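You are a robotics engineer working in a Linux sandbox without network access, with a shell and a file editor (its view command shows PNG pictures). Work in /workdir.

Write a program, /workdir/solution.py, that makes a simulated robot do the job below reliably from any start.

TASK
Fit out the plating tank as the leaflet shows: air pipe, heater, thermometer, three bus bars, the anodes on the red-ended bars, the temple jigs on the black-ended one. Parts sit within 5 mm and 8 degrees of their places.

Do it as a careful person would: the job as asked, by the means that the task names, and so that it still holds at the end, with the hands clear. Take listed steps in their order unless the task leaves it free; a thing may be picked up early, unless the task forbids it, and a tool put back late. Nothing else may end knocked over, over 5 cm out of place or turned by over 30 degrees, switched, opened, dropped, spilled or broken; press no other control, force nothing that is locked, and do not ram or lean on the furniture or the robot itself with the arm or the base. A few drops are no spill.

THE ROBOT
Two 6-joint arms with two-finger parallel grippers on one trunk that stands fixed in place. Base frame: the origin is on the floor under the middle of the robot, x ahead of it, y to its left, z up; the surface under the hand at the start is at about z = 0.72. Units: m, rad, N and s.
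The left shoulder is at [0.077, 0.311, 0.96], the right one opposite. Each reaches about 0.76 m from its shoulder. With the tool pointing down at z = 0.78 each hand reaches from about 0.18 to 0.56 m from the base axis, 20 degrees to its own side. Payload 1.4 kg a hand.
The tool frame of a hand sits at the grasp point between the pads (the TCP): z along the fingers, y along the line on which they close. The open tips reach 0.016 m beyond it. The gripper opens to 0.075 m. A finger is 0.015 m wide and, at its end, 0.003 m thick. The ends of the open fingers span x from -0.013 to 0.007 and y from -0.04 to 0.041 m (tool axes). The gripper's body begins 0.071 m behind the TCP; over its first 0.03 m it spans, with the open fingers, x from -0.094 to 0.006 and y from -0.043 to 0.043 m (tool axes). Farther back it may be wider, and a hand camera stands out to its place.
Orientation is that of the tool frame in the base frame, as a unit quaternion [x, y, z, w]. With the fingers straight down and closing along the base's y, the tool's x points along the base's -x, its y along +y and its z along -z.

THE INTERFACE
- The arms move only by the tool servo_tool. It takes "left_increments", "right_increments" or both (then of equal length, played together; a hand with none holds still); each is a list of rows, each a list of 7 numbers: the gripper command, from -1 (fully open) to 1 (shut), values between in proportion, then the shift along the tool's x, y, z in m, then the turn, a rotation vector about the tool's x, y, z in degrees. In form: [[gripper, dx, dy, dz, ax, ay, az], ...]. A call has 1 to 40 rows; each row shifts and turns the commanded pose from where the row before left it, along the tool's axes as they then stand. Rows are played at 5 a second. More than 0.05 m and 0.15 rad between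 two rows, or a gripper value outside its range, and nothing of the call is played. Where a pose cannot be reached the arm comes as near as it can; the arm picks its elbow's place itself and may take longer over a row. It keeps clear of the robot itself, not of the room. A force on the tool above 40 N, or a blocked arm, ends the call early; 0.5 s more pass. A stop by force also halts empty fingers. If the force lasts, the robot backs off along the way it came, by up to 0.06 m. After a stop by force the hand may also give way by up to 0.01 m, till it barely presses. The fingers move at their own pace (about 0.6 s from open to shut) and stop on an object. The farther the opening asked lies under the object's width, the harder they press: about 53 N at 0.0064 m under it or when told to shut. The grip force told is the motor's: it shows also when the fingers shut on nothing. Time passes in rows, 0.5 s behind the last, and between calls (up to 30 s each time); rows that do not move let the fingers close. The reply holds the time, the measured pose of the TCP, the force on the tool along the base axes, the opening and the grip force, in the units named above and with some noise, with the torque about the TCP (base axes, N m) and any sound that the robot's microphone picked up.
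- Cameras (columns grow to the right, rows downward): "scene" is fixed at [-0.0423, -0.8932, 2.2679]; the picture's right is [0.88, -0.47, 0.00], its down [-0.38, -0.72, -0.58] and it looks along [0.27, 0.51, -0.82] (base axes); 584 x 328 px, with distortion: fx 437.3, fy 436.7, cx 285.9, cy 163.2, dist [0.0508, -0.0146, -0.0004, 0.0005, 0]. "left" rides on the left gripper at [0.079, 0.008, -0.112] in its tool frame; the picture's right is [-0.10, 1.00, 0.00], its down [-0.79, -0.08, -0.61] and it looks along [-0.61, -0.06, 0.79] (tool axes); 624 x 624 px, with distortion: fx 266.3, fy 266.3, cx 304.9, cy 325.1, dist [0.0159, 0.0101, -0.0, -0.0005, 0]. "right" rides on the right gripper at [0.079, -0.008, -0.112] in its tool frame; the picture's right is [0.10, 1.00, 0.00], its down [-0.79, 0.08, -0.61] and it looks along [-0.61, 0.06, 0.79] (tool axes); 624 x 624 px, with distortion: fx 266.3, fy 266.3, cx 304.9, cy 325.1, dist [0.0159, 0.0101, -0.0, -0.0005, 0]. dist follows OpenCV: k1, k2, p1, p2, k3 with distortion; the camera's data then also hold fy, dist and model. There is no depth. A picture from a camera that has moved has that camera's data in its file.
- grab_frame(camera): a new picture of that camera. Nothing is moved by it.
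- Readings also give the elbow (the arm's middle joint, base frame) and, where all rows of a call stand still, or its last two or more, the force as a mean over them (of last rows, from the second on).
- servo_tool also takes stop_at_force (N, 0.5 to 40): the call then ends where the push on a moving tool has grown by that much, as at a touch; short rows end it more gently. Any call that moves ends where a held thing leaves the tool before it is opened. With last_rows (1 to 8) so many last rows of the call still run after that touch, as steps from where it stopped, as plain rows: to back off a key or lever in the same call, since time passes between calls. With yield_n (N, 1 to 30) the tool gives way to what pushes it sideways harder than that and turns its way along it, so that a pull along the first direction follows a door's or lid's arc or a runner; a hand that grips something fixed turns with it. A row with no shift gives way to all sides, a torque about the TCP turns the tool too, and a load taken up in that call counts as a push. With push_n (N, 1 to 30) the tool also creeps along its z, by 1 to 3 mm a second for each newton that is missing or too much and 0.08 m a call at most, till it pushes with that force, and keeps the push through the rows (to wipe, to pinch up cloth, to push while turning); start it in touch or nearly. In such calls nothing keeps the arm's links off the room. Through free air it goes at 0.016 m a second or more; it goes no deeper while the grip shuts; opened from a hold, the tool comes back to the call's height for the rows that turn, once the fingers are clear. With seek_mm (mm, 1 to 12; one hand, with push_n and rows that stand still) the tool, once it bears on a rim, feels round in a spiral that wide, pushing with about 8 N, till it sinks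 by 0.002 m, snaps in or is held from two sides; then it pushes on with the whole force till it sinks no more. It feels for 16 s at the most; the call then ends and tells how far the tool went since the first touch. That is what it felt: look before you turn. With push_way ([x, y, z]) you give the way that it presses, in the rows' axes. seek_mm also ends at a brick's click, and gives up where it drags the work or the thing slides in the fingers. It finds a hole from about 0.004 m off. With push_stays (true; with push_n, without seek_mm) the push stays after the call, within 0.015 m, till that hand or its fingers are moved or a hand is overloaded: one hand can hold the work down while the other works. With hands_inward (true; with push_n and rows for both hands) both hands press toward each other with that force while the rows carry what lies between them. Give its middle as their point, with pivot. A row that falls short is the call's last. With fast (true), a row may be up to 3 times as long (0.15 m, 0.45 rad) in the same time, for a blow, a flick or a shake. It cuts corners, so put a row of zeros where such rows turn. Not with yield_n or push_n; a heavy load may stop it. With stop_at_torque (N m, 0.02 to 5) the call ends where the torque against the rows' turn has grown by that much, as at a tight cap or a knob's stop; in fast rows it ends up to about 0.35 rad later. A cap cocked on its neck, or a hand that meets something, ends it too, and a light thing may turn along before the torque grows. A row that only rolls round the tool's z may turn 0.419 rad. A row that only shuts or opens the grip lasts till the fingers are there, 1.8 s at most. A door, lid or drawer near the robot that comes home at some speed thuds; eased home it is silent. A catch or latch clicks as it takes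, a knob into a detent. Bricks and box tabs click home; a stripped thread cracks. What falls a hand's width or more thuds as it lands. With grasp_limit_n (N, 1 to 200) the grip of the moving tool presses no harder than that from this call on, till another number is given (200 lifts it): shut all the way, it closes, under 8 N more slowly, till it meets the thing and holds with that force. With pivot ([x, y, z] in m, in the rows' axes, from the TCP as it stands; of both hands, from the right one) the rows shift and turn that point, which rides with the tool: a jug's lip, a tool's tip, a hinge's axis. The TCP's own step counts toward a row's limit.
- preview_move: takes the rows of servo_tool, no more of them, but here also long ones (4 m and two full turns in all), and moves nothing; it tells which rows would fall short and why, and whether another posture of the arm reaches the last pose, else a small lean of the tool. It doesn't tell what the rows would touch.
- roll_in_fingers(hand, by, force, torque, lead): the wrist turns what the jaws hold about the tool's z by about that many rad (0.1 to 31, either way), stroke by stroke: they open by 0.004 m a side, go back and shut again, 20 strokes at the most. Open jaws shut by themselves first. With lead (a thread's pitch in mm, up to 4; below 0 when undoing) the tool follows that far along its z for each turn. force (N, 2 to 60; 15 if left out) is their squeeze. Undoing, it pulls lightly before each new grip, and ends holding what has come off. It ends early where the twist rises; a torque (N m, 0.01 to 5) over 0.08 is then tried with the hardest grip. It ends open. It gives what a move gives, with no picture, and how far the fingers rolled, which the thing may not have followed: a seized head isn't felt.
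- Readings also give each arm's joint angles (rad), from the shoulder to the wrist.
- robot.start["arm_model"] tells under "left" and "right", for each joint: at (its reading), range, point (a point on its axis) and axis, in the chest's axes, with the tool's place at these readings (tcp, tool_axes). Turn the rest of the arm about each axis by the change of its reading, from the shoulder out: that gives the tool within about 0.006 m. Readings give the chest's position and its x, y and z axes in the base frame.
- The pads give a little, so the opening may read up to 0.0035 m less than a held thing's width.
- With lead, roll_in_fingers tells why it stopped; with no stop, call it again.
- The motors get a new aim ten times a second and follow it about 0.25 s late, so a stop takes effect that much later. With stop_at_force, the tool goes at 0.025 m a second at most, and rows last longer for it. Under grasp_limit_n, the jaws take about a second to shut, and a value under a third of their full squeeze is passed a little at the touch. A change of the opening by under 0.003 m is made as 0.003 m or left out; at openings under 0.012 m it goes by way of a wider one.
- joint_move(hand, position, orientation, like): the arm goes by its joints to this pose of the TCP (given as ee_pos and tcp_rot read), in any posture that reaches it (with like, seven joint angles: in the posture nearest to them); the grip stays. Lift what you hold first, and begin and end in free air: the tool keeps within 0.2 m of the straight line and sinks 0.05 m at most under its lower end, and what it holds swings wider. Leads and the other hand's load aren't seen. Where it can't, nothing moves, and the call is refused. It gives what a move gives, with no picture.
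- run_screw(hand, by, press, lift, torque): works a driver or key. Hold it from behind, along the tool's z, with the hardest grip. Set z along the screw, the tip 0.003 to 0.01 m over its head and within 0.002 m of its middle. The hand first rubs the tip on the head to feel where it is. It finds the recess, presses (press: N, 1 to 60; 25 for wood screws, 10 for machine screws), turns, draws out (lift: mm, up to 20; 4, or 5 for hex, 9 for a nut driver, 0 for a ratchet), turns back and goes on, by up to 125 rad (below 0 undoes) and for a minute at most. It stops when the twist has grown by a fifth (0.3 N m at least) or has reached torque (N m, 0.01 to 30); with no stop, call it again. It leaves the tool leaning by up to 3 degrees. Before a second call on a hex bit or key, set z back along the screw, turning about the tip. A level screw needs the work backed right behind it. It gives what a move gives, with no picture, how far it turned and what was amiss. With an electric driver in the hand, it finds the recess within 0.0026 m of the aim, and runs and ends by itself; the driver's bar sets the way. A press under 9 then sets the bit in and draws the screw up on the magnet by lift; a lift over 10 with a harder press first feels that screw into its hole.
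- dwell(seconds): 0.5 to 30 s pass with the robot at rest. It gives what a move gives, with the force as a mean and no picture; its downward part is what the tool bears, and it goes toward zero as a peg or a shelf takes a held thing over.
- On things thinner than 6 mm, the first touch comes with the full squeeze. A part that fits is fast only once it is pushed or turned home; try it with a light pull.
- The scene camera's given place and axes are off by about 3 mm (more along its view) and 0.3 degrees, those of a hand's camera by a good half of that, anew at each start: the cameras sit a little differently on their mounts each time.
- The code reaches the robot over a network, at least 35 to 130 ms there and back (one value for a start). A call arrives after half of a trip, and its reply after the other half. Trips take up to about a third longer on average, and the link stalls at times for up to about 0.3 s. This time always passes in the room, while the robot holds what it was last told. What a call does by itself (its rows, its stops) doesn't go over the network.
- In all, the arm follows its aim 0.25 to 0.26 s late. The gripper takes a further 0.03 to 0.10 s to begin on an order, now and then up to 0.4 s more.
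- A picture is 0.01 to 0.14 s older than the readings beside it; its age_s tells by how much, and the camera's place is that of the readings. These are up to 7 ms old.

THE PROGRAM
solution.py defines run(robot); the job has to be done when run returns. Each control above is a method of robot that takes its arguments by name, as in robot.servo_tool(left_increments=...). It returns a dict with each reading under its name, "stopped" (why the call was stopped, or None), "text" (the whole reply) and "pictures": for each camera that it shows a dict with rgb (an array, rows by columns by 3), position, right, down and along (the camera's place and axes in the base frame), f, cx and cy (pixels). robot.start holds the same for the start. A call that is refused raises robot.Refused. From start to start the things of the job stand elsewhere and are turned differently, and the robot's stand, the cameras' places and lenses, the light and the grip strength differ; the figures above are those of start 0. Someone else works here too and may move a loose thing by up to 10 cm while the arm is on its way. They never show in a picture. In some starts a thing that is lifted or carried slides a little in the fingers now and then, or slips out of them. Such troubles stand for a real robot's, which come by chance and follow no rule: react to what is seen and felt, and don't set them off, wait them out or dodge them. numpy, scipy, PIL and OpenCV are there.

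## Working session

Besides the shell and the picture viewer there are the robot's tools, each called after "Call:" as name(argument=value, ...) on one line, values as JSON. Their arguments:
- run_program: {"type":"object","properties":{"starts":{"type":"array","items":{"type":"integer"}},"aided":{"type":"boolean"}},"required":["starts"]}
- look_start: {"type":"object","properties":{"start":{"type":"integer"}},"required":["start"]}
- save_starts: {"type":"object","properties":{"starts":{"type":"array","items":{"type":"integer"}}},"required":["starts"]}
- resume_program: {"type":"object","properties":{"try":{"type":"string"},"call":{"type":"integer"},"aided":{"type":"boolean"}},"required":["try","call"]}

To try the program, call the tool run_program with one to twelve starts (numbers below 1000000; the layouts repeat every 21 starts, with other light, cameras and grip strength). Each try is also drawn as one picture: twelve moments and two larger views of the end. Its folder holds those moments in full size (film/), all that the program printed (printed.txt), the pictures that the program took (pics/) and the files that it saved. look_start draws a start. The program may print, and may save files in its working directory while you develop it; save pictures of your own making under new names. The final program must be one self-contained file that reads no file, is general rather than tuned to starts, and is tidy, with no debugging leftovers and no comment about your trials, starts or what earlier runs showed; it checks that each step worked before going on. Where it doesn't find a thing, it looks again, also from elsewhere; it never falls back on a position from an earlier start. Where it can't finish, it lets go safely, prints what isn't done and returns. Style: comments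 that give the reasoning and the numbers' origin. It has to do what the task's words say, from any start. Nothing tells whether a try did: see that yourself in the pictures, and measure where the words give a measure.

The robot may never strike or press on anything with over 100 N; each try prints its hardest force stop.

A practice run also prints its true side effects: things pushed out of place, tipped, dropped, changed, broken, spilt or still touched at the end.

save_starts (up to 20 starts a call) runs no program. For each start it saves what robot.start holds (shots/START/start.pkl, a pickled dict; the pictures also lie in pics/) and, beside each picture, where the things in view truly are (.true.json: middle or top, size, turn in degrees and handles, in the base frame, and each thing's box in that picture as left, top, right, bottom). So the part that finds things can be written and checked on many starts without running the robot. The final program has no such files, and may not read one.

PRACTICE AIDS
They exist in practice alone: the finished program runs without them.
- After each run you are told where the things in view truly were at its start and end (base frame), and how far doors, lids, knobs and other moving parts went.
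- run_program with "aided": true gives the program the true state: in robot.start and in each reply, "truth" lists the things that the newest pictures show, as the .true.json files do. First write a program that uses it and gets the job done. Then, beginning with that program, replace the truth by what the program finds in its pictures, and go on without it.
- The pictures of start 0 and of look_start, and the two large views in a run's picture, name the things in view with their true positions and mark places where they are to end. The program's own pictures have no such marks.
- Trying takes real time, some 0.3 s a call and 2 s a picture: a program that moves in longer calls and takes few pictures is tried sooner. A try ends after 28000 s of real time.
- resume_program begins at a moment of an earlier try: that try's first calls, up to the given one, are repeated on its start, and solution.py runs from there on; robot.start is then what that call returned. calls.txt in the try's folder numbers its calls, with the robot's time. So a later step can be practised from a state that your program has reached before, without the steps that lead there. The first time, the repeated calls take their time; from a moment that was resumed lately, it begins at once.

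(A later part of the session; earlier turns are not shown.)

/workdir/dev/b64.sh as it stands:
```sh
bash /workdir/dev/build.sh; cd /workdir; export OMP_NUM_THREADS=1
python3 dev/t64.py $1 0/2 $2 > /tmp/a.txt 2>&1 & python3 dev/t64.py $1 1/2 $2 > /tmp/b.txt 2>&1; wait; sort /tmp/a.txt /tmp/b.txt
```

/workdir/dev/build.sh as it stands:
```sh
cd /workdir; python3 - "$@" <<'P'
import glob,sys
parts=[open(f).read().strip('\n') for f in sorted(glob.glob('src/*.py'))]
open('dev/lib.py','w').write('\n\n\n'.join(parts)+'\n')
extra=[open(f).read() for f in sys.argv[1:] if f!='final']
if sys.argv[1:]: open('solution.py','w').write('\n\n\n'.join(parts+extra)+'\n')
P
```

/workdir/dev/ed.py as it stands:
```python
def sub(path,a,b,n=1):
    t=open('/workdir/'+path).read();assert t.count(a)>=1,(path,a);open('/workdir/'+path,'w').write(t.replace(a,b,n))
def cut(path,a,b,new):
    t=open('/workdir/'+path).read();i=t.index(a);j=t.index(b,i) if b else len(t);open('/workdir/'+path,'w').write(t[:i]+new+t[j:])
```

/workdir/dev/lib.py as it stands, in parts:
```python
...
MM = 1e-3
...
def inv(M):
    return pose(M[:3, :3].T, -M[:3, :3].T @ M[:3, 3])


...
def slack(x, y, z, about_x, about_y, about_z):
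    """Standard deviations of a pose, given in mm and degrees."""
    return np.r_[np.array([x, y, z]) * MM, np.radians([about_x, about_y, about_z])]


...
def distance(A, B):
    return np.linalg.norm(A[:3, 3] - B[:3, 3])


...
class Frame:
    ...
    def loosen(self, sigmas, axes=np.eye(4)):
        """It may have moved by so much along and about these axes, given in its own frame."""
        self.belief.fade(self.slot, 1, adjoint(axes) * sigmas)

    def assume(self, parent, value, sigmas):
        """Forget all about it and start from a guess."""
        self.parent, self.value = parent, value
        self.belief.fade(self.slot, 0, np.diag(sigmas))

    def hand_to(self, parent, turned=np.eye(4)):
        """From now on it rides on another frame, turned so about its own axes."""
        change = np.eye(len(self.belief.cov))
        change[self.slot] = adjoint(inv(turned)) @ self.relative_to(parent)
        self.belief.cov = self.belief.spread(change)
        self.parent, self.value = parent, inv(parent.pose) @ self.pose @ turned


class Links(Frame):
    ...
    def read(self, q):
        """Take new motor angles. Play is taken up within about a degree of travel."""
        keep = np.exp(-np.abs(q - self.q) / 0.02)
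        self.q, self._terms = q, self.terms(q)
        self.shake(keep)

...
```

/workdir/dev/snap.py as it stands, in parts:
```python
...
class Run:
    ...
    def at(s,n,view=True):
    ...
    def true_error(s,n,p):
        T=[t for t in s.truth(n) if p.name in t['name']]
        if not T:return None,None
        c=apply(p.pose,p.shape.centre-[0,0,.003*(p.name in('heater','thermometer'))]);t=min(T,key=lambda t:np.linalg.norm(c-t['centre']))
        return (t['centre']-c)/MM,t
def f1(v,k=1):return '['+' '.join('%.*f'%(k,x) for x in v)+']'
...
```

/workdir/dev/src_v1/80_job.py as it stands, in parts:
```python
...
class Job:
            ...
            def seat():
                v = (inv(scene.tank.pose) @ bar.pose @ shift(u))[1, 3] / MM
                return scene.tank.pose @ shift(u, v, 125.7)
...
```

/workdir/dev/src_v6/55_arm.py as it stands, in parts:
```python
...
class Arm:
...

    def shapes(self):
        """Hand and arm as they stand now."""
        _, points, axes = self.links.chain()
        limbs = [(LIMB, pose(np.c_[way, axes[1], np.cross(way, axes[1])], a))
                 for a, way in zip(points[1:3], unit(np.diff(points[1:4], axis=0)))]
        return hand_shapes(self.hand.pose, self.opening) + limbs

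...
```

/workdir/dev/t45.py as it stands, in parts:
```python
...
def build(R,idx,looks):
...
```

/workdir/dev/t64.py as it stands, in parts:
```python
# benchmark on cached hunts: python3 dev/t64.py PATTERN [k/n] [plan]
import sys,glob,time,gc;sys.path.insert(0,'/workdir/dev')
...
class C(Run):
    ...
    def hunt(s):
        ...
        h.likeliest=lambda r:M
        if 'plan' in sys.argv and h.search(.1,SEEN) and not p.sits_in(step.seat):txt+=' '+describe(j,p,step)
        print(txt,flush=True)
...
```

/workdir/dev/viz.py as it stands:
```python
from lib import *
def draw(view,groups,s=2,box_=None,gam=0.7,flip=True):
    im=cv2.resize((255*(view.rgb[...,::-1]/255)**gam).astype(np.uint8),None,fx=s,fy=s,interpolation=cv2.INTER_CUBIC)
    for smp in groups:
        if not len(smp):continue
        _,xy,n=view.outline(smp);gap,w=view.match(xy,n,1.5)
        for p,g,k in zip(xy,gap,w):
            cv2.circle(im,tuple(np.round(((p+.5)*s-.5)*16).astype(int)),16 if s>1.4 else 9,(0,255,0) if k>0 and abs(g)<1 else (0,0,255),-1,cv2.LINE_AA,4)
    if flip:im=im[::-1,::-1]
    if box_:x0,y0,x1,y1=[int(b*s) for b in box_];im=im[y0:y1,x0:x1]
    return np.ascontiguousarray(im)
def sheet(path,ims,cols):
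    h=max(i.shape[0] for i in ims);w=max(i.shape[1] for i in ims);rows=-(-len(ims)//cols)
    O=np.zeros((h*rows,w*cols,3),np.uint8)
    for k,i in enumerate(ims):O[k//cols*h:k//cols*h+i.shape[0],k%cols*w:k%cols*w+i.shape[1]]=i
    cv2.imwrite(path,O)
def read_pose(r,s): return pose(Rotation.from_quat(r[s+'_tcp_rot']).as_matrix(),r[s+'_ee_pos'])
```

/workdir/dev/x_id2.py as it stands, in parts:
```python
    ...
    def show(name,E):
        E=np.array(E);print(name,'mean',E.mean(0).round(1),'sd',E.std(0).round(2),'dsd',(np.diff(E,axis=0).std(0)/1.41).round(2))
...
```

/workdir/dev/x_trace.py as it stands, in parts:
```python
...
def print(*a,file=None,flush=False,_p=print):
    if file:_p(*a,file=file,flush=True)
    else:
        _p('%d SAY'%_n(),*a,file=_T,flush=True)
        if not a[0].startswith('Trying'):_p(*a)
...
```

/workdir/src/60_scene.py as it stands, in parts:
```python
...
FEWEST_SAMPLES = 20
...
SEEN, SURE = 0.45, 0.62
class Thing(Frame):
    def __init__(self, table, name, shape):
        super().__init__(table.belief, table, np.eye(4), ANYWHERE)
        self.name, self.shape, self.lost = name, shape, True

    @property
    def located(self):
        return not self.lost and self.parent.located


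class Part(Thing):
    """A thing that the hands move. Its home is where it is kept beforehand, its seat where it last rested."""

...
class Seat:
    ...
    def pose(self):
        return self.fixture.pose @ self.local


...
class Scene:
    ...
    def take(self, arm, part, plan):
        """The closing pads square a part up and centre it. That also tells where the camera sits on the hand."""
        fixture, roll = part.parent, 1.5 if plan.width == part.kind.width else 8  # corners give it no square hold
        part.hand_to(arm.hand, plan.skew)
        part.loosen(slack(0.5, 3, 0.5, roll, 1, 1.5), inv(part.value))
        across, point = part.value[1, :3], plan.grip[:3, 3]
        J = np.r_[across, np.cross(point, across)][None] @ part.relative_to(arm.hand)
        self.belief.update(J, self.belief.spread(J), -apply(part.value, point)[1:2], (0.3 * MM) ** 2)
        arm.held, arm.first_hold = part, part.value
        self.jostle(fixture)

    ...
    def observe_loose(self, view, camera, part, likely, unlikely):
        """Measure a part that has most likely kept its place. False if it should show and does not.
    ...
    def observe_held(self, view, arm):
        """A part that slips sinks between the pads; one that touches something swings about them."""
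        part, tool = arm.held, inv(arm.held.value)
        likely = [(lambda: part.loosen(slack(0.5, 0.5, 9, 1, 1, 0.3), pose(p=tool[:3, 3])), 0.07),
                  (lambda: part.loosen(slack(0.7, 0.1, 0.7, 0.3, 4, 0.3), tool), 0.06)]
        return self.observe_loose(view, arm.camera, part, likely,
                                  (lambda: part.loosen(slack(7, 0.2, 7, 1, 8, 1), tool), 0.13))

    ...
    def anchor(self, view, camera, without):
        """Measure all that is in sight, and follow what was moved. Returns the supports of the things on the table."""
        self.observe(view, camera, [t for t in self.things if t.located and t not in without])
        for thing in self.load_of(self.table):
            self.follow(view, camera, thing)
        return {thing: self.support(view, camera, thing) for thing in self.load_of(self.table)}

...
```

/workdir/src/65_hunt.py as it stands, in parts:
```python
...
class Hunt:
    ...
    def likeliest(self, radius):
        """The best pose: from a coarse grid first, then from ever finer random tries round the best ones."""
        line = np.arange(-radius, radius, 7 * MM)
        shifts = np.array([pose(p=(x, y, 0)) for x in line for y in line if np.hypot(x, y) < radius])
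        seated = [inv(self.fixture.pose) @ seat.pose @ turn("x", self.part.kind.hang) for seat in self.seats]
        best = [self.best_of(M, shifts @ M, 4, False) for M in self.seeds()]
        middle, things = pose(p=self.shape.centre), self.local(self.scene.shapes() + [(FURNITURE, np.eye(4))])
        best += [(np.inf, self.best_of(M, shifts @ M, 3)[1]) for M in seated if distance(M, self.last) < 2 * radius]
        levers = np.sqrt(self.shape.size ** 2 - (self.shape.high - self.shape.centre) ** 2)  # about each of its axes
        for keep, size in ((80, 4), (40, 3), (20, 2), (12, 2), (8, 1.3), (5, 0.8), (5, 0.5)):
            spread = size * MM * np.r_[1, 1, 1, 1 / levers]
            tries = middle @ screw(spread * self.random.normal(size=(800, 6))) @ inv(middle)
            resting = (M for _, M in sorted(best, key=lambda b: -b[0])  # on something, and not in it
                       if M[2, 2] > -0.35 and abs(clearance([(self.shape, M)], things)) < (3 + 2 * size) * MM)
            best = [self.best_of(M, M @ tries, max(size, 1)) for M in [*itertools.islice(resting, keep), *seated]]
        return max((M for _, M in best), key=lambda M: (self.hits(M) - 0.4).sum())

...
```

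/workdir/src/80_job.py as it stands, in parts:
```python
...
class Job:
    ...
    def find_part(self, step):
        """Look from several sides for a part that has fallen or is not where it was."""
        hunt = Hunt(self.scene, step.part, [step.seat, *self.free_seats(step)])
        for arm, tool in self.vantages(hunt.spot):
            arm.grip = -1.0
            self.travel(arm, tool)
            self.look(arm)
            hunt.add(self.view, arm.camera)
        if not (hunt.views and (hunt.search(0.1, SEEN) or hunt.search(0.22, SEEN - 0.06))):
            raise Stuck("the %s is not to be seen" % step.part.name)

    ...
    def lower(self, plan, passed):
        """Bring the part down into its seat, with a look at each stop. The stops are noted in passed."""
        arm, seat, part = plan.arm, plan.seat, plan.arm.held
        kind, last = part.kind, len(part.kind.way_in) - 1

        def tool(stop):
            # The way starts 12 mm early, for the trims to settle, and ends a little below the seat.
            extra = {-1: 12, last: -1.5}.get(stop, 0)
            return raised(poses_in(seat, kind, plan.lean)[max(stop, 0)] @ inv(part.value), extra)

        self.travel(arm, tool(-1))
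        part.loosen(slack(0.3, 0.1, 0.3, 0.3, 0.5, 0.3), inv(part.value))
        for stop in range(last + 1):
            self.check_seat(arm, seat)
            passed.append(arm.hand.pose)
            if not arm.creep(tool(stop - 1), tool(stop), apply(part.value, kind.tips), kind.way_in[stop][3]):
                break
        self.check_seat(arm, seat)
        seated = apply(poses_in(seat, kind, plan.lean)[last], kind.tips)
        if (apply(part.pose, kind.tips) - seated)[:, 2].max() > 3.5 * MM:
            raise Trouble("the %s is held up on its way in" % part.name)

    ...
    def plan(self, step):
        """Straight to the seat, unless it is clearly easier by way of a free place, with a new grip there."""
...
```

```bash
cd /workdir; cat dev/x_trace.py; cat dev/show.py; cat dev/snap.py
```

```text
import os as _os
_T=open('trace.txt','w')
def _log(*a):print(*a,file=_T,flush=True)
def _f(v,k=1):return '['+' '.join('%.*f'%(k,x) for x in v)+']'
def _d(D):return _f(D[:3,3]/MM)+_f(np.degrees(rotvec(D)))
def _draw(view,groups,s=1):
    im=cv2.resize((255*(view.rgb[...,::-1]/255)**.7).astype(np.uint8),None,fx=s,fy=s,interpolation=cv2.INTER_CUBIC)
    for smp in groups:
        if not len(smp):continue
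        _,xy,n=view.outline(smp);gap,w=view.match(xy,n,1.5)
        for p,g,k in zip(xy,gap,w):
            cv2.circle(im,tuple(np.round(((p+.5)*s-.5)*16).astype(int)),10,(0,255,0) if k>0 and abs(g)<1 else (0,0,255),-1,cv2.LINE_AA,4)
    return np.ascontiguousarray(im[::-1,::-1])
class _S:seat=None;part=None;job=None;sup={}
def _wrap(cls,name,after=None,before=None):
    f=getattr(cls,name)
    def g(s,*a,**k):
        if before:before(s,*a,**k)
        r=f(s,*a,**k)
        if after:after(s,r,*a,**k)
        return r
    setattr(cls,name,g)
def _n():return _S.job.left.robot.n
def _play(s,r,commands,*a,**k):
    L=s.robot.last
    _log('    %d %s play%d at'%(_n(),s.side[0],len(commands)),_f(s.read[:3,3]/MM,0),'miss',_f((s.read[:3,3]-s.aim[:3,3])/MM),_f(np.degrees(rotvec(s.read@inv(s.aim)))),
         'trim',_f(s.trim/MM),'F',_f(L[s.side+'_wrist_force'],0),'w %.1f'%s.opening,L['stopped'] or '',L.get('sound','') or '')
_wrap(Arm,'play',_play)
def _look(s,r,arm,*a):
    _S.arm=arm;_S.t=_n()
    _log('  %d LOOK %s'%(_n(),arm.side[0]),' '.join('%s %.2f'%(t.name[:5],v) for t,v in s.supports.items() if v<1));_pic()
def _pic():
    s=_S.job;_os.makedirs('look',exist_ok=True)
    cv2.imwrite('look/%04d.jpg'%_n(),_draw(s.view,s.scene.edges(s.view,_S.arm.camera,[t for t in s.scene.things if t.located]).values()))
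_wrap(Job,'look',_look)
_SN=open('snap.pkl','wb')
def _snap(a,r):
    j=_S.job;F=j.belief.frames;ix=lambda f:None if f is None else F.index(f)
    _pk.dump(dict(n=_n(),side=a.side,cov=j.belief.cov,frames=[(ix(f.parent),f.value,getattr(f,'lost',None)) for f in F],
        bars=[(b.shape is RED_BAR)+2*(b.shape is BLACK_BAR) for b in j.scene.bars],arms=[(x.links.q,x.opening,ix(x.held)) for x in j.arms]),_SN);_SN.flush()
_wrap(Arm,'picture',_snap)
def print(*a,file=None,flush=False,_p=print):
    if file:_p(*a,file=file,flush=True)
    else:
        _p('%d SAY'%_n(),*a,file=_T,flush=True)
        if not a[0].startswith('Trying'):_p(*a)
def _loose(sc,r,view,camera,p,*a):
    s=_S.job;arm=_S.arm;_pic()
    txt='      = %s %.2f%s'%(p.name,np.r_[sc.hits(view,camera,[p]),0].mean(),'' if r else ' UNSEEN')
    if not _S.seat and not getattr(_S,'plan',None):txt+=' seat'+_d(inv(p.seat.pose)@p.pose)
    if _S.seat:txt+=' seat'+_d(inv(_S.seat.pose)@p.pose)+' sd'+_f(np.sqrt(np.diag(s.belief.spread(p.relative_to(s.scene.tank))))[:3]/MM)
    if getattr(_S,'plan',None):txt+=' grip'+_d(inv(p.pose)@arm.hand.pose@inv(_S.plan.grip)@pose(p=_S.plan.grip[:3,3])@pose(p=-_S.plan.grip[:3,3]))
    T=[t for t in arm.robot.last.get('truth',[]) if p.name in t['name']]
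    if T:
        c=apply(p.pose,p.shape.centre-[0,0,.003*(p.name in('heater','thermometer'))]);t=min(T,key=lambda t:np.linalg.norm(c-t['centre']))
        txt+=' true'+_f((t['centre']-c)/MM)+' tilt %s'%t['tilt']
    _log(txt)
_wrap(Scene,'observe_loose',_loose)
def _pick(s,part,plan):
    _S.plan=plan;_S.seat=None;z=plan.grip[:3,2]
    _log('%d PICK %s %s az %.0f tilt %.0f lean %d w %.1f skew %.0f'%(_n(),part.name,plan.arm.side,np.degrees(np.arctan2(z[1],z[0])),np.degrees(np.arccos(-z[2])),plan.lean,plan.width,angle_between(plan.skew,np.eye(4))))
_wrap(Job,'close_on',before=_pick)
def _put(s,plan):_S.seat=plan.seat;_log('%d PUT %s %s u %.0f v %.0f lean %d'%(_n(),plan.arm.held.name,getattr(plan.seat.fixture,'name','table'),*(plan.seat.local[:2,3]/MM),plan.lean))
_wrap(Job,'put',before=_put)
def _init(s,r,*a):_S.job=s
_wrap(Job,'__init__',_init)
def _audit(s,*a):_S.seat=_S.plan=None;_log('%d AUDIT'%_n())
_wrap(Job,'audit',before=_audit)
_wrap(Job,'find_part',lambda s,r,st:_log('%d FOUND'%_n(),st.part.name,_d(inv(st.part.seat.pose)@st.part.pose)),lambda s,st:_log('%d FIND'%_n(),st.name))
_wrap(Job,'find_fixture',before=lambda s,f:_log('%d FIND'%_n(),f.name))
import sys,os,cv2,numpy as np
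sys.path.insert(0,'dev')
from viz import sheet
run=sys.argv[1];ns=[a for a in sys.argv[2:] if a.isdigit()]
have=sorted(int(f[:4]) for f in os.listdir('runs/%s/look'%run));ims=[]
for n in ns:
    n=max(h for h in have if h<=int(n))
    im=cv2.imread('runs/%s/look/%04d.jpg'%(run,n))
    im=im[170:] if 'full' not in sys.argv else im
    cv2.putText(im,str(n),(5,20),0,.6,(255,255,0),2);ims.append(im)
sheet('v/a.png',ims,3)
# Rebuilds the job as it stood before a look of a recorded run.
import sys,pickle;sys.path.insert(0,'/workdir/dev')
from viz import *
import lib
class Run:
    def __init__(s,name):
        s.name=name;f=open('/workdir/runs/%s/log.pkl'%name,'rb');s.start=pickle.load(f);s.calls=[]
        while True:
            try:s.calls.append(pickle.load(f))
            except EOFError:break
        f=open('/workdir/runs/%s/snap.pkl'%name,'rb');s.snaps={}
        while True:
            try:d=pickle.load(f);s.snaps[d['n']]=d
            except EOFError:break
        s.job=Job(s)
    def picture(s,n):
        p=s.calls[n-1][2]['pictures'][s.snaps[n]['side']];return dict(p,rgb=cv2.imdecode(p['rgb'],1))
    def truth(s,n):return s.calls[n-1][2].get('truth',[])
    def at(s,n,view=True):
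        d=s.snaps[n];j=s.job;F=j.belief.frames;j.belief.cov=d['cov']
        for f,(p,v,l) in zip(F,d['frames']):
            f.parent=None if p is None else F[p];f.value=v
            if l is not None:f.lost=l
        for b,k in zip(j.scene.bars,d['bars']):b.shape=[BAR,RED_BAR,BLACK_BAR][k]
        for a,(q,o,h) in zip(j.arms,d['arms']):
            a.links.q=q;a.links._terms=a.links.terms(q);a.opening=o;a.held=None if h is None else F[h]
        arm=j.left if d['side']=='left' else j.right
        if view:j.view=View(s.picture(n))
        return j,arm
    def true_error(s,n,p):
        T=[t for t in s.truth(n) if p.name in t['name']]
        if not T:return None,None
        c=apply(p.pose,p.shape.centre-[0,0,.003*(p.name in('heater','thermometer'))]);t=min(T,key=lambda t:np.linalg.norm(c-t['centre']))
        return (t['centre']-c)/MM,t
def f1(v,k=1):return '['+' '.join('%.*f'%(k,x) for x in v)+']'
def dd(D):return f1(D[:3,3]/MM)+f1(np.degrees(rotvec(D)))
```

```bash
cd /workdir; python3 - <<'E'
import sys;sys.path.insert(0,'dev')
from ed import *
cut('src/65_hunt.py',"        return max((M for _, M in best), key=lambda M: (self.hits(M) - 0.4).sum())",None,'''        return max((M for _, M in best), key=self.merit)

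    def merit(self, M):
        return (self.hits(M) - 0.4).sum()

    def share(self, M):
        """The share of the part's edges that the pictures show. A few edges alone prove little."""
        hits = self.hits(M)
        return hits.sum() / max(len(hits), 4 * FEWEST_SAMPLES)

    def search(self):
        """Whether the part is found near the spot or, failing a sure find, farther off. If so, the belief is told."""
        part, M = self.part, self.likeliest(0.1)
        if self.share(M) < SURE:
            M = max(M, self.likeliest(0.22), key=self.merit)
        if self.share(M) < SEEN - 0.06:
            return False
        part.assume(self.fixture, M, slack(1.5, 1.5, 1.5, 2, 2, 2))
        part.seat, part.lost = min(self.seats, key=lambda seat: distance(seat.pose, part.pose)), False
        if not part.astray:
            part.hand_to(part.seat.fixture)
        return True
''')
sub('src/80_job.py',"if not (hunt.views and (hunt.search(0.1, SEEN) or hunt.search(0.22, SEEN - 0.06))):","if not (hunt.views and hunt.search()):")
sub('dev/t64.py',"h.search(.1,SEEN)","h.search()")
E
grep -n "observe_held" -A10 src/60_scene.py | head -30; bash dev/tr.sh 030_start57 920 1060 all | cut -c1-200 | head -120
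```

```text
219:    def observe_held(self, view, arm):
220-        """A part that slips sinks between the pads; one that touches something swings about them."""
221-        part, tool = arm.held, inv(arm.held.value)
222-        likely = [(lambda: part.loosen(slack(0.5, 0.5, 9, 1, 1, 0.3), pose(p=tool[:3, 3])), 0.07),
223-                  (lambda: part.loosen(slack(0.7, 0.1, 0.7, 0.3, 4, 0.3), tool), 0.06)]
224-        return self.observe_loose(view, arm.camera, part, likely,
225-                                  (lambda: part.loosen(slack(7, 0.2, 7, 1, 8, 1), tool), 0.13))
226-
227-    def tell_bars_apart(self, view, camera):
228-        """The bar with the least red end caps is the black one."""
229-        caps = np.array([(s * x, 0, 9.4) for s in (-1, 1) for x in range(140, 157, 4)]) * MM
 921 LOOK l tank 0.84 bar r 0.74
921 = bus bar 0.80 seat[0.5 2.7 10.1][-10.5 0.3 -0.6] sd[0.2 0.3 0.2] grip[0.1 -0.4 0.1][2.3 0.1 0] true[1.1 -0.2 -0.9] tilt 15
 922 l play1 at [546 -96 858] miss [-0.1 -0.4 0.4] [0.5 0.4 -0.5] trim [4.4 -2.4 -1.8] F [1 -0 1] w 16.3 
 923 l play1 at [546 -95 856] miss [-0.5 0.4 0.7] [0.8 0.1 -0.1] trim [4.5 -2.3 -1.9] F [-4 4 2] w 16.3 
 924 l play1 at [546 -95 854] miss [-0.6 0.9 1.0] [0.7 0 0.1] trim [4.7 -2.5 -2.2] F [-8 10 2] w 16.3 
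 925 l play1 at [546 -94 853] miss [0.1 1.8 2.7] [0.8 -0.5 0.6] trim [4.9 -2.9 -2.6] F [-9 10 4] w 16.3 
 927 LOOK l tank 0.82 bar r 0.72
927 = bus bar 0.74 seat[-0.8 0.9 2.6][-10.0 0.9 0.4] sd[0.2 0.3 0.2] grip[0.1 -0.5 0.1][2.4 0.1 0.1] true[0.6 -0.7 -0.4] tilt 15
 928 l play1 at [548 -94 857] miss [-1.2 0.4 -4.1] [0.8 0.1 0.9] trim [4.6 -3.9 -3.5] F [-3 1 -6] w 16.3 
 929 l play1 at [548 -95 858] miss [-1.1 0.3 -3.6] [0.9 0.4 0.5] trim [5.1 -4.2 -2.3] F [-1 2 -6] w 16.3 
 930 l play1 at [548 -95 858] miss [-1.1 0.3 -3.4] [1.0 0.7 0.5] trim [5.5 -4.4 -1.1] F [-3 1 -7] w 16.3 
 931 l play1 at [548 -95 858] miss [-1.1 0.4 -3.1] [1.0 0.8 0.4] trim [6.0 -4.6 0.1] F [-2 -0 -8] w 16.3 
 932 l play1 at [547 -96 860] miss [-0.4 -0.8 -2.8] [0.9 0.6 0.2] trim [6.5 -4.8 1.3] F [-0 1 -7] w 16.3 
 933 l play1 at [548 -95 863] miss [-0.1 0.1 -4.0] [1.4 1.2 -0.3] trim [6.7 -4.6 2.4] F [8 -11 -8] w 16.3 
 934 l play1 at [546 -96 863] miss [-0.9 -1.3 -4.0] [1.4 1.2 -0.5] trim [6.8 -4.8 3.6] F [-3 2 -8] w 16.3 
 935 l play1 at [546 -96 863] miss [-0.7 -1.1 -3.5] [1.4 1.2 -0.5] trim [7.3 -4.3 4.8] F [1 -2 -9] w 16.3 
 936 l play1 at [546 -96 864] miss [-1.0 -1.1 -2.7] [1.5 1.3 -0.4] trim [7.7 -4.0 6.0] F [2 -1 -9] w 16.3 
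 937 l play1 at [545 -98 865] miss [-0.9 -1.1 0.6] [1.1 0.8 -0.4] trim [6.0 -4.6 0.1] F [-7 10 -3] w 16.3 
 938 l play1 at [545 -97 865] miss [-0.7 -1.3 -4.3] [1.1 0.9 -0.5] trim [6.4 -4.2 -0.1] F [9 -10 -7] w 16.0 
 939 l play1 at [545 -97 865] miss [-0.5 -0.6 -4.2] [1.1 0.9 -0.5] trim [6.8 -3.8 1.1] F [9 -10 -8] w 16.0 
 940 l play1 at [545 -97 866] miss [-0.5 -0.6 -3.9] [1.1 0.9 -0.5] trim [7.1 -3.6 2.3] F [6 -7 -8] w 16.0 
 941 l play1 at [545 -96 867] miss [-0.6 -0.4 -2.9] [1.2 1.1 -0.6] trim [7.4 -3.4 3.5] F [7 -8 -9] w 16.0 
 942 l play1 at [545 -94 869] miss [-1.0 0 -5.1] [2.0 2.0 -1.1] trim [7.7 -3.3 4.7] F [7 -10 -8] w 16.0 
 943 l play1 at [545 -95 870] miss [-1.0 -0.4 -4.3] [2.0 2.0 -1.1] trim [8.3 -3.4 5.9] F [-1 2 -8] w 16.0 
 944 l play1 at [546 -95 870] miss [-0.4 -0.2 -3.6] [2.0 2.0 -0.9] trim [8.9 -3.4 7.1] F [1 -3 -8] w 15.8 
 945 l play1 at [548 -96 878] miss [1.9 -1.4 3.5] [0.8 0.9 -0.5] trim [9.2 -3.4 8.3] F [2 -3 -6] w 15.5 
 946 l play1 at [550 -97 891] miss [3.9 -0.8 7.5] [-0.2 -0.1 -0.1] trim [8.5 -3.0 7.1] F [-0 0 -7] w 15.5 
 947 l play1 at [546 -97 894] miss [0.9 -1.2 5.1] [0.4 0.5 -0.5] trim [7.3 -2.6 5.9] F [6 -7 -5] w 15.5 
 948 l play1 at [545 -96 898] miss [1.0 -0.4 3.0] [0.5 0.7 -0.5] trim [7.0 -2.1 4.7] F [7 -8 -6] w 15.5 
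948 SAY Trying again: the bus bar is held up on its way in.
948 PUT bus bar tank u 0 v 0 lean -20
 949 l play9 at [538 -94 910] miss [-6.9 2.0 1.1] [0.5 0.9 -0.8] trim [0 0 0] F [-8 10 -2] w 15.5 
 951 LOOK l tank 0.87 bar r 0.84
951 = bus bar 0.51 seat[0.1 -9.2 57.2][-21.6 0.8 -0.6] sd[0.3 0.4 0.2] grip[-0.3 -0.5 0][2.4 -0.1 -0.3] true[1.9 -0.7 -1.0] tilt 37
 952 l play1 at [541 -92 910] miss [-5.7 1.6 3.3] [0.5 0.9 -0.6] trim [1.2 -1.2 0.2] F [2 -3 0] w 15.5 
 953 l play1 at [541 -94 909] miss [-4.9 0.6 2.6] [0.3 0.9 -0.6] trim [2.4 -1.9 -1.0] F [-8 10 -2] w 15.5 
 954 l play1 at [543 -94 903] miss [-3.7 0 -1.2] [0.3 0.9 -0.6] trim [3.6 -2.1 -2.0] F [-1 -0 0] w 15.5 
 955 l play1 at [543 -95 900] miss [-3.1 -0.1 -1.6] [0.3 0.9 -0.6] trim [4.8 -2.1 -1.5] F [-4 2 -1] w 15.5 
 956 l play1 at [544 -94 897] miss [-2.1 0.8 -1.9] [0.4 0.9 -0.4] trim [6.0 -2.1 -0.8] F [-6 6 -1] w 15.5 
 957 l play1 at [544 -94 894] miss [-1.7 0.5 -2.5] [0.5 1.1 -0.5] trim [6.9 -2.4 0] F [-8 10 -1] w 15.5 
 959 LOOK l tank 0.86 bar r 0.84
959 = bus bar 0.54 seat[-0.1 -2.6 42.3][-21.5 0.2 -0.4] sd[0.2 0.3 0.2] grip[-0.4 -0.6 0][2.5 0 -0.3] true[1.3 0.3 -1.1] tilt 37
 960 l play1 at [547 -94 893] miss [0.2 -0.1 0.2] [0.5 1.2 -0.4] trim [7.5 -2.8 1.0] F [-8 8 -1] w 15.5 
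 961 l play1 at [547 -95 889] miss [0.2 -0.6 0.1] [0.6 1.2 -0.3] trim [7.5 -2.8 1.0] F [-0 0 1] w 15.5 
 962 l play1 at [546 -95 885] miss [0.1 -0.1 0.4] [0.6 1.1 -0.4] trim [7.6 -2.6 1.0] F [-0 1 1] w 15.5 
 963 l play1 at [546 -94 881] miss [-0.1 0.2 0.3] [0.5 1.0 -0.5] trim [7.7 -2.6 0.9] F [-3 2 1] w 15.5 
 964 l play1 at [547 -95 876] miss [0.1 -0.6 0] [0.5 1.0 -0.5] trim [7.8 -2.7 0.8] F [-1 1 1] w 15.5 
 966 LOOK l tank 0.84 bar r 0.83
966 = bus bar 0.51 seat[0.1 0.4 24.0][-21.4 0.2 -0.5] sd[0.2 0.3 0.2] grip[-0.5 -0.7 0][2.6 0 -0.3] true[1.4 0 -0.8] tilt 37
 967 l play1 at [547 -94 874] miss [0.1 0.1 0.4] [0.7 1.0 -0.7] trim [7.5 -2.9 0.9] F [0 -2 0] w 15.5 
 968 l play1 at [548 -94 871] miss [0.3 0.8 0.8] [0.9 1.1 -0.6] trim [7.6 -3.0 0.8] F [-7 9 -1] w 15.5 
 969 l play1 at [549 -95 868] miss [1.0 -0.4 0.7] [0.9 1.1 -0.6] trim [7.5 -3.3 0.5] F [-9 10 -1] w 15.5 
 971 LOOK l tank 0.83 bar r 0.83
971 = bus bar 0.53 seat[0.1 2.0 16.0][-21.6 0.7 -0.6] sd[0.2 0.3 0.2] grip[-0.5 -0.8 0][2.8 0.1 -0.3] true[1.7 0.3 -0.7] tilt 37
 972 l play1 at [549 -95 865] miss [0.8 -0.7 -0.5] [0.4 0.7 -0.6] trim [7.0 -3.4 0.5] F [1 -4 0] w 15.5 
 973 l play1 at [551 -97 866] miss [2.3 -2.2 3.4] [0.1 0.4 -0.5] trim [6.7 -3.2 0.8] F [-9 9 -1] w 15.5 
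 974 l play1 at [551 -97 865] miss [1.3 -1.8 4.5] [0.1 0.4 -0.5] trim [5.8 -2.3 -0.4] F [-0 -1 2] w 15.5 
 975 l play1 at [551 -98 865] miss [1.2 -2.5 4.3] [-0.1 0.4 -0.7] trim [5.4 -1.6 -1.6] F [0 -1 1] w 15.5 
 976 l play1 at [552 -97 863] miss [2.1 -2.2 2.4] [-0.6 -0.2 -0.5] trim [4.9 -0.5 -2.8] F [3 -4 -0] w 15.5 
 978 LOOK l tank 0.83 bar r 0.82
978 = bus bar 0.57 seat[1.8 6.0 10.3][-20.0 -1.4 -1.2] sd[0.3 0.5 0.2] grip[-0.3 -1.1 0.2][2.9 0.8 0.3] true[1.1 -0.4 -1.1] tilt 36
 979 l play1 at [550 -99 862] miss [0.7 -3.5 3.3] [-1.7 -0.8 -0.6] trim [3.8 0.3 -3.6] F [5 -5 -0] w 15.5 
 980 l play1 at [550 -99 862] miss [0.9 -2.8 2.9] [-1.4 -0.6 -0.5] trim [3.4 1.5 -4.8] F [-6 7 -1] w 15.5 
 981 l play1 at [550 -97 860] miss [1.4 -0.7 3.9] [-1.9 -2.1 0] trim [3.0 2.7 -6.0] F [5 -8 -1] w 15.5 
 982 l play1 at [550 -97 860] miss [1.3 -0.7 3.6] [-1.9 -2.1 0.1] trim [2.3 3.1 -7.2] F [4 -6 2] w 15.5 
 983 l play1 at [551 -97 861] miss [0.6 0.2 1.2] [0 -0.6 0.1] trim [4.9 -0.5 -2.8] F [-2 -2 -1] w 15.5 
 985 LOOK l tank 0.85 bar r 0.79
985 = bus bar 0.53 seat[1.2 5.0 8.5][-17.3 -2.0 -0.8] sd[0.2 0.4 0.2] grip[-0.3 -1.2 0.2][3.1 1.0 0.7] true[0.9 -0.2 -0.3] tilt 34
 986 l play1 at [552 -96 862] miss [0.2 0 0.3] [-0.7 -0.5 -0.2] trim [4.5 -0.9 -3.2] F [1 -1 -5] w 15.5 
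 987 l play1 at [550 -96 862] miss [-1.9 1.0 -1.4] [0.5 0.4 -0.4] trim [4.4 -0.9 -3.4] F [-9 10 -1] w 15.5 
 988 l play1 at [548 -97 868] miss [-1.5 -1.9 -0.9] [0.2 0.4 -0.7] trim [5.2 -1.3 -2.8] F [-2 4 -5] w 15.5 
 989 l play1 at [546 -96 869] miss [-1.9 0.4 -3.5] [0.5 0.7 -0.7] trim [5.8 -0.5 -2.5] F [8 -10 -6] w 15.5 
 990 l play1 at [546 -96 869] miss [-1.4 0.8 -3.4] [0.6 0.8 -0.6] trim [6.6 -0.7 -1.3] F [-2 2 -5] w 15.5 
 991 l play1 at [546 -95 868] miss [-1.0 1.3 -3.5] [0.6 0.9 -0.5] trim [7.3 -1.1 -0.1] F [-2 3 -6] w 15.5 
 992 l play1 at [547 -96 871] miss [-0.6 0.6 -1.3] [0.6 0.8 -0.6] trim [7.8 -1.6 1.1] F [-4 5 -5] w 15.5 
 993 l play1 at [547 -95 874] miss [-0.3 0.7 -2.3] [1.0 1.3 -0.6] trim [8.1 -1.9 1.7] F [-0 1 -6] w 15.5 
 994 l play1 at [550 -95 884] miss [3.4 -0.6 3.2] [0.2 0.5 -0.2] trim [8.3 -2.3 2.7] F [-0 1 -8] w 15.5 
 995 l play1 at [545 -94 886] miss [-0.3 0.8 -1.8] [0.9 1.3 -0.6] trim [7.1 -2.0 1.5] F [8 -10 -4] w 15.5 
 996 l play1 at [544 -95 893] miss [0.2 -0.2 -1.8] [0.7 1.3 -0.6] trim [7.4 -2.4 2.2] F [1 -0 -7] w 15.5 
996 SAY Trying again: the bus bar is held up on its way in.
996 PUT bus bar tank u 0 v 0 lean -22
 997 l play2 at [538 -95 904] miss [-6.9 0.6 -5.3] [0.8 1.8 -1.4] trim [0 0 0] F [0 1 -6] w 15.5 
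 999 LOOK l tank 0.88 bar r 0.84
999 = bus bar 0.57 seat[-2.0 -7.3 50.6][-24.2 0.6 -1.2] sd[0.2 0.4 0.2] grip[-0.3 -1.3 0.3][3.3 1.1 1.2] true[0.6 -0.4 -0.4] tilt 40
 1000 l play1 at [539 -95 911] miss [-5.0 1.4 2.6] [0.5 0.6 -0.3] trim [1.2 -0.7 1.2] F [-2 3 -1] w 15.5 
 1001 l play1 at [541 -95 908] miss [-2.9 1.2 1.7] [0.5 0.2 0.1] trim [2.4 -1.3 0.2] F [-2 2 -0] w 15.5 
 1002 l play1 at [542 -96 904] miss [-1.6 1.1 1.0] [0.4 0.2 0.2] trim [3.6 -1.8 -0.5] F [-6 6 -1] w 15.5 
 1003 l play1 at [543 -96 901] miss [-1.4 0.6 0.7] [0.3 0.1 0.2] trim [4.3 -2.3 -0.8] F [-9 10 -1] w 15.5 
 1004 l play1 at [543 -97 900] miss [-0.8 -0.2 2.5] [0.1 -0.1 0.2] trim [4.8 -2.6 -1.1] F [-1 0 -0] w 15.5 
 1006 LOOK l tank 0.85 bar r 0.84
1006 = bus bar 0.57 seat[1.5 -1.9 46.7][-22.3 0 -0.2] sd[0.2 0.4 0.2] grip[-0.3 -1.4 0.3][3.4 1.1 1.3] true[0.9 0 -0.5] tilt 38
 1007 l play1 at [545 -96 893] miss [-0.4 -1.7 0.7] [0.1 0.1 0] trim [4.7 -3.0 -1.4] F [-9 11 -2] w 15.5 
 1008 l play1 at [545 -96 891] miss [-0.6 -1.2 2.3] [0.2 0.2 0] trim [4.9 -2.3 -1.6] F [-1 0 1] w 15.5 
 1009 l play1 at [544 -92 881] miss [-1.5 2.9 -3.8] [0.6 0.5 0.3] trim [5.1 -1.8 -2.6] F [2 -4 -1] w 15.5 
 1010 l play1 at [546 -96 880] miss [0.5 -0.3 -0.5] [0.1 0 0.3] trim [5.8 -3.0 -1.4] F [-8 10 -2] w 15.5 
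 1011 l play1 at [546 -96 879] miss [0.5 -0.6 2.5] [0.1 0 0.3] trim [5.6 -2.9 -1.2] F [1 1 0] w 15.5 
 1013 LOOK l tank 0.83 bar r 0.84
1013 = bus bar 0.54 seat[-0.2 0.6 26.0][-22.2 -0.2 0] sd[0.2 0.3 0.2] grip[-0.3 -1.5 0.3][3.5 1.1 1.4] true[1.1 -0.3 -0.8] tilt 38
 1014 l play1 at [544 -96 873] miss [-0.9 0 0.1] [0.1 0.3 0.1] trim [5.4 -2.8 -1.7] F [1 -1 0] w 15.5 
 1015 l play1 at [545 -95 869] miss [-0.4 1.3 -1.6] [0.4 0.4 0.3] trim [5.8 -2.8 -1.7] F [-8 9 -1] w 15.5 
 1016 l play1 at [547 -96 868] miss [0.5 0.8 0.3] [0.2 0.3 0.4] trim [6.0 -3.3 -1.1] F [-8 10 -1] w 15.5 
 1018 LOOK l tank 0.84 bar r 0.83
1018 = bus bar 0.54 seat[0 0.8 15.7][-22.6 0.1 0.1] sd[0.2 0.3 0.2] grip[-0.3 -1.5 0.3][3.7 1.1 1.4] true[0.9 -0.1 -0.5] tilt 38
 1019 l play1 at [548 -95 867] miss [0.2 -0.1 1.0] [0.1 0.2 0.2] trim [5.5 -3.9 -1.1] F [-1 0 0] w 15.5 
 1020 l play1 at [550 -96 867] miss [1.8 -1.0 3.4] [-0.1 -0.1 0.4] trim [5.4 -3.8 -1.5] F [-9 11 -1] w 15.5 
 1021 l play1 at [551 -98 865] miss [1.8 -2.9 4.2] [-0.6 -0.6 0.3] trim [4.6 -3.4 -2.7] F [-5 7 0] w 15.5 
 1022 l play1 at [551 -99 864] miss [2.5 -3.3 3.3] [-1.0 -0.9 0.4] trim [3.9 -2.2 -3.9] F [4 -4 0] w 15.5 
 1024 LOOK l tank 0.84 bar r 0.82
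1024 = bus bar 0.57 seat[2.0 6.8 10.8][-21.1 -1.2 0.1] sd[0.2 0.3 0.2] grip[-0.3 -1.5 0.3][3.9 1.2 1.4] true[1.3 -0.1 -0.6] tilt 37
 1025 l play1 at [551 -100 861] miss [2.4 -3.6 2.1] [-2.2 -2.1 0.4] trim [2.7 -1.0 -5.0] F [8 -9 -1] w 15.5 
 1026 l play1 at [550 -100 861] miss [1.5 -3.2 3.6] [-2.1 -2.3 0.5] trim [1.5 0.2 -6.0] F [7 -6 -0] w 15.5 
 1027 l play1 at [551 -99 861] miss [2.3 -1.9 3.7] [-2.1 -2.7 0.5] trim [0.7 1.4 -7.2] F [7 -10 -1] w 15.5 
 1028 l play1 at [550 -98 861] miss [2.0 -1.0 3.6] [-2.2 -3.0 0.4] trim [-0.4 2.3 -8.4] F [8 -10 -0] w 15.5 
 1029 l play1 at [550 -99 861] miss [-0.3 -0.9 0.5] [0 -0.6 0.1] trim [3.9 -2.2 -3.9] F [4 -5 -0] w 15.5 
 1031 LOOK l tank 0.85 bar r 0.78
1031 = bus bar 0.55 seat[1.1 6.5 8.3][-18.3 -1.9 -0.1] sd[0.2 0.3 0.2] grip[-0.3 -1.5 0.3][4.0 1.2 1.5] true[0.5 0 -0.1] tilt 34
 1032 l play1 at [550 -98 863] miss [-0.9 0.8 0.9] [0 -0.3 0] trim [3.6 -2.1 -3.9] F [-8 10 -2] w 15.5 
 1033 l play1 at [552 -101 864] miss [-0.1 -1.2 0.7] [-0.1 -0.2 0] trim [4.0 -2.4 -4.3] F [-8 10 -0] w 15.5 
 1034 l play1 at [548 -101 865] miss [-0.4 -2.4 -1.3] [-0.7 -0.4 0] trim [4.0 -1.9 -4.5] F [9 -10 -5] w 15.5 
 1035 l play1 at [547 -97 867] miss [0.7 -0.6 -0.9] [-0.5 -0.4 0.2] trim [4.1 -0.9 -4.1] F [6 -6 -4] w 15.5 
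```

```bash
cd /workdir; python3 - <<'E'
import sys;sys.path.insert(0,'dev')
from ed import *
sub('src/55_arm.py','''    def shapes(self):
        """Hand and arm''','''    @property
    def holds_corners(self):
        """Whether the part is held by edges or corners, between which it can roll, rather than by its faces."""
        return self.opening > self.held.kind.width + 3

    def shapes(self):
        """Hand and arm''')
sub('src/60_scene.py','''        fixture, roll = part.parent, 1.5 if plan.width == part.kind.width else 8  # corners give it no square hold
        part.hand_to(arm.hand, plan.skew)
        part.loosen(slack(0.5, 3, 0.5, roll, 1, 1.5), inv(part.value))
''','''        fixture, arm.held = part.parent, part
        part.hand_to(arm.hand, plan.skew)
        part.loosen(slack(0.5, 3, 0.5, 8 if arm.holds_corners else 1.5, 1, 1.5), inv(part.value))
''')
sub('src/60_scene.py',"        arm.held, arm.first_hold = part, part.value\n","        arm.first_hold = part.value\n")
sub('src/60_scene.py','''        return self.observe_loose(view, arm.camera, part, likely,
''','''        if arm.holds_corners:
            likely.append((lambda: part.loosen(slack(0.5, 0.5, 0.5, 10, 1, 1)), 0.02))
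        return self.observe_loose(view, arm.camera, part, likely,
''')
sub('src/80_job.py',"[:, 2].max() > 3.5 * MM:","[:, 2].max() > (5.5 if arm.holds_corners else 3.5) * MM:")
E
bash dev/build.sh; cat > /tmp/q.py <<'E'
import sys;sys.path.insert(0,'/workdir/dev')
from snap import *
R=Run('030_start57')
for n in (869,894,897,904,911,916,921,927,951,959,966,978,999,1013):
    j,arm=R.at(n);p=arm.held
    j.scene.anchor(j.view,arm.camera,(p,None));ok=j.scene.observe_held(j.view,arm)
    e,t=R.true_error(n,p)
    print(n,ok,arm.holds_corners,'%.2f'%j.scene.hits(j.view,arm.camera,[p]).mean(),'tilt %.1f'%np.degrees(np.arccos(p.pose[2,2])),'true',t['tilt'],f1(e))
E
python3 /tmp/q.py; python3 dev/show.py 030_start57 894 921 951 full
```

```text
869 True True 0.77 tilt 34.8 true 40 [0.6 0.0 0.7]
894 True True 0.74 tilt 36.8 true 42 [1.2 -0.6 -0.3]
897 True True 0.77 tilt 12.2 true 17 [1.0 -0.9 -0.9]
904 True True 0.76 tilt 10.9 true 16 [1.2 -1.0 -0.5]
911 True True 0.81 tilt 10.8 true 15 [0.9 -1.0 -0.6]
916 True True 0.81 tilt 10.6 true 15 [1.1 -0.8 -0.4]
921 True True 0.80 tilt 10.4 true 15 [1.1 -0.2 -0.9]
927 True True 0.75 tilt 9.9 true 15 [0.6 -0.7 -0.4]
951 True True 0.67 tilt 26.4 true 37 [1.8 -0.7 -1.1]
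959 True True 0.74 tilt 39.2 true 37 [1.3 -0.0 -0.8]
966 True True 0.75 tilt 38.1 true 37 [1.6 -0.3 -1.1]
978 True True 0.82 tilt 37.3 true 36 [1.4 -0.8 -1.5]
999 True True 0.78 tilt 41.0 true 40 [0.8 -0.7 -0.5]
1013 True True 0.82 tilt 38.7 true 38 [1.4 -0.6 -1.1]
```

View /workdir/v/a.png

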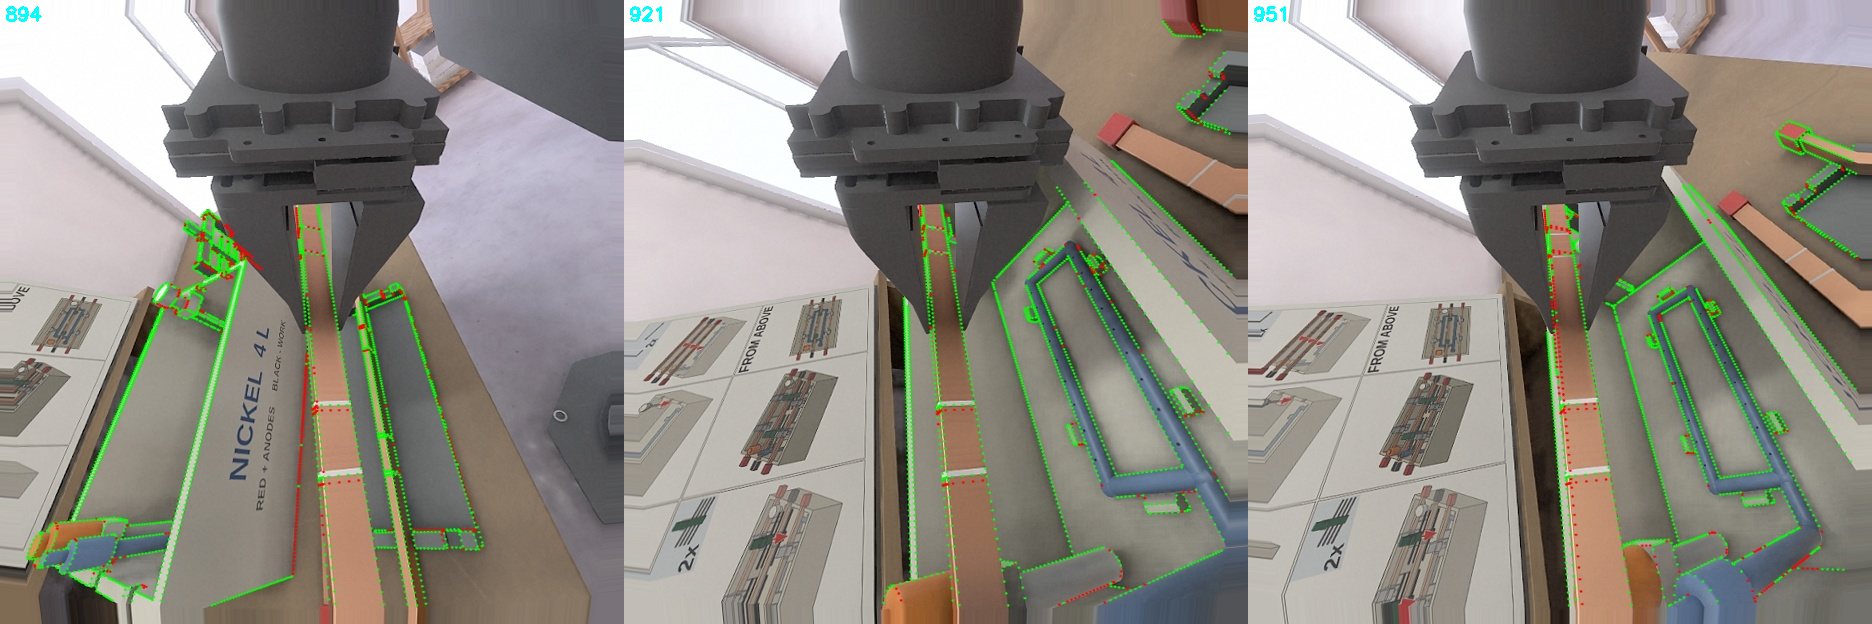

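```bash
cd /workdir; cat > src/00_header.py <<'E'
"""Fits out the plating tank as its leaflet shows.

The order is the leaflet's: air pipe, heater, thermometer, the three bus bars (red, black,
red), four anodes on the red-ended bars and two jigs on the black-ended one.

The parts fit to about a millimetre, but the hands truly lie millimetres and degrees from
where they are read. So every fine move is made by sight: edge models of all things are
fitted to the hand cameras' pictures, which show the part in the hand and its seat at once.
Each step is looked at before the next begins. A thing that has been moved, has slid in the
fingers or has fallen is looked for again and taken afresh.

The file reads from the bottom up: Job has the steps, Planner chooses hands, grips and ways,
Scene and Hunt find and measure things, Arm moves, and Belief keeps what is known.
Poses are 4 x 4 matrices in metres. Plain lengths are in mm and plain angles in degrees,
unless a comment says otherwise."""
E
python3 - <<'E'
s=open('/workdir/dev/build.sh').read()
if 'header' not in s:
    s=s.replace("open('dev/lib.py'","parts=[parts[0]+'\\n\\n'+parts[1]]+parts[2:]  # header\nopen('dev/lib.py'")
    open('/workdir/dev/build.sh','w').write(s)
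E
bash dev/build.sh final; head -32 solution.py; awk 'length>120{print FILENAME":"FNR": "length}' src/*.py; python3 -m pyflakes solution.py 2>&1 | head; python3 - <<'E'
import ast,re,collections
s=open('/workdir/solution.py').read();t=ast.parse(s)
names=[n.name for n in ast.walk(t) if isinstance(n,(ast.FunctionDef,ast.ClassDef))]
names+=[x.id for n in t.body if isinstance(n,ast.Assign) for tg in n.targets for x in ast.walk(tg) if isinstance(x,ast.Name)]
for n in set(names):
    if len(re.findall(r'\b%s\b'%n,s))<2:print('unused',n)
attrs=set(re.findall(r'self\.(\w+)',s))
for a in attrs:
    if len(re.findall(r'\.%s\b'%a,s))<2 and a not in names:print('attr once',a)
E
```

```text
"""Fits out the plating tank as its leaflet shows.

The order is the leaflet's: air pipe, heater, thermometer, the three bus bars (red, black,
red), four anodes on the red-ended bars and two jigs on the black-ended one.

The parts fit to about a millimetre, but the hands truly lie millimetres and degrees from
where they are read. So every fine move is made by sight: edge models of all things are
fitted to the hand cameras' pictures, which show the part in the hand and its seat at once.
Each step is looked at before the next begins. A thing that has been moved, has slid in the
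fingers or has fallen is looked for again and taken afresh.

The file reads from the bottom up: Job has the steps, Planner chooses hands, grips and ways,
Scene and Hunt find and measure things, Arm moves, and Belief keeps what is known.
Poses are 4 x 4 matrices in metres. Plain lengths are in mm and plain angles in degrees,
unless a comment says otherwise."""

import collections
import contextlib
import functools
import itertools

import cv2
import numpy as np
from scipy.linalg import block_diag
from scipy.spatial import ConvexHull, cKDTree
from scipy.spatial.transform import Rotation

MM = 1e-3
TABLE = 0.72


# ---------------------------------------------------------------- rigid poses
src/50_belief.py:101: 121
src/55_arm.py:149: 121
src/60_scene.py:255: 121
src/70_planner.py:47: 123
src/80_job.py:69: 124
python3.13: No module named pyflakes
unused run
attr once GIVE
attr once NOSE_UP
attr once OFFSET
attr once GIVE_SPREAD
attr once TOOL_AXES
attr once AXES
attr once LEVELS
```

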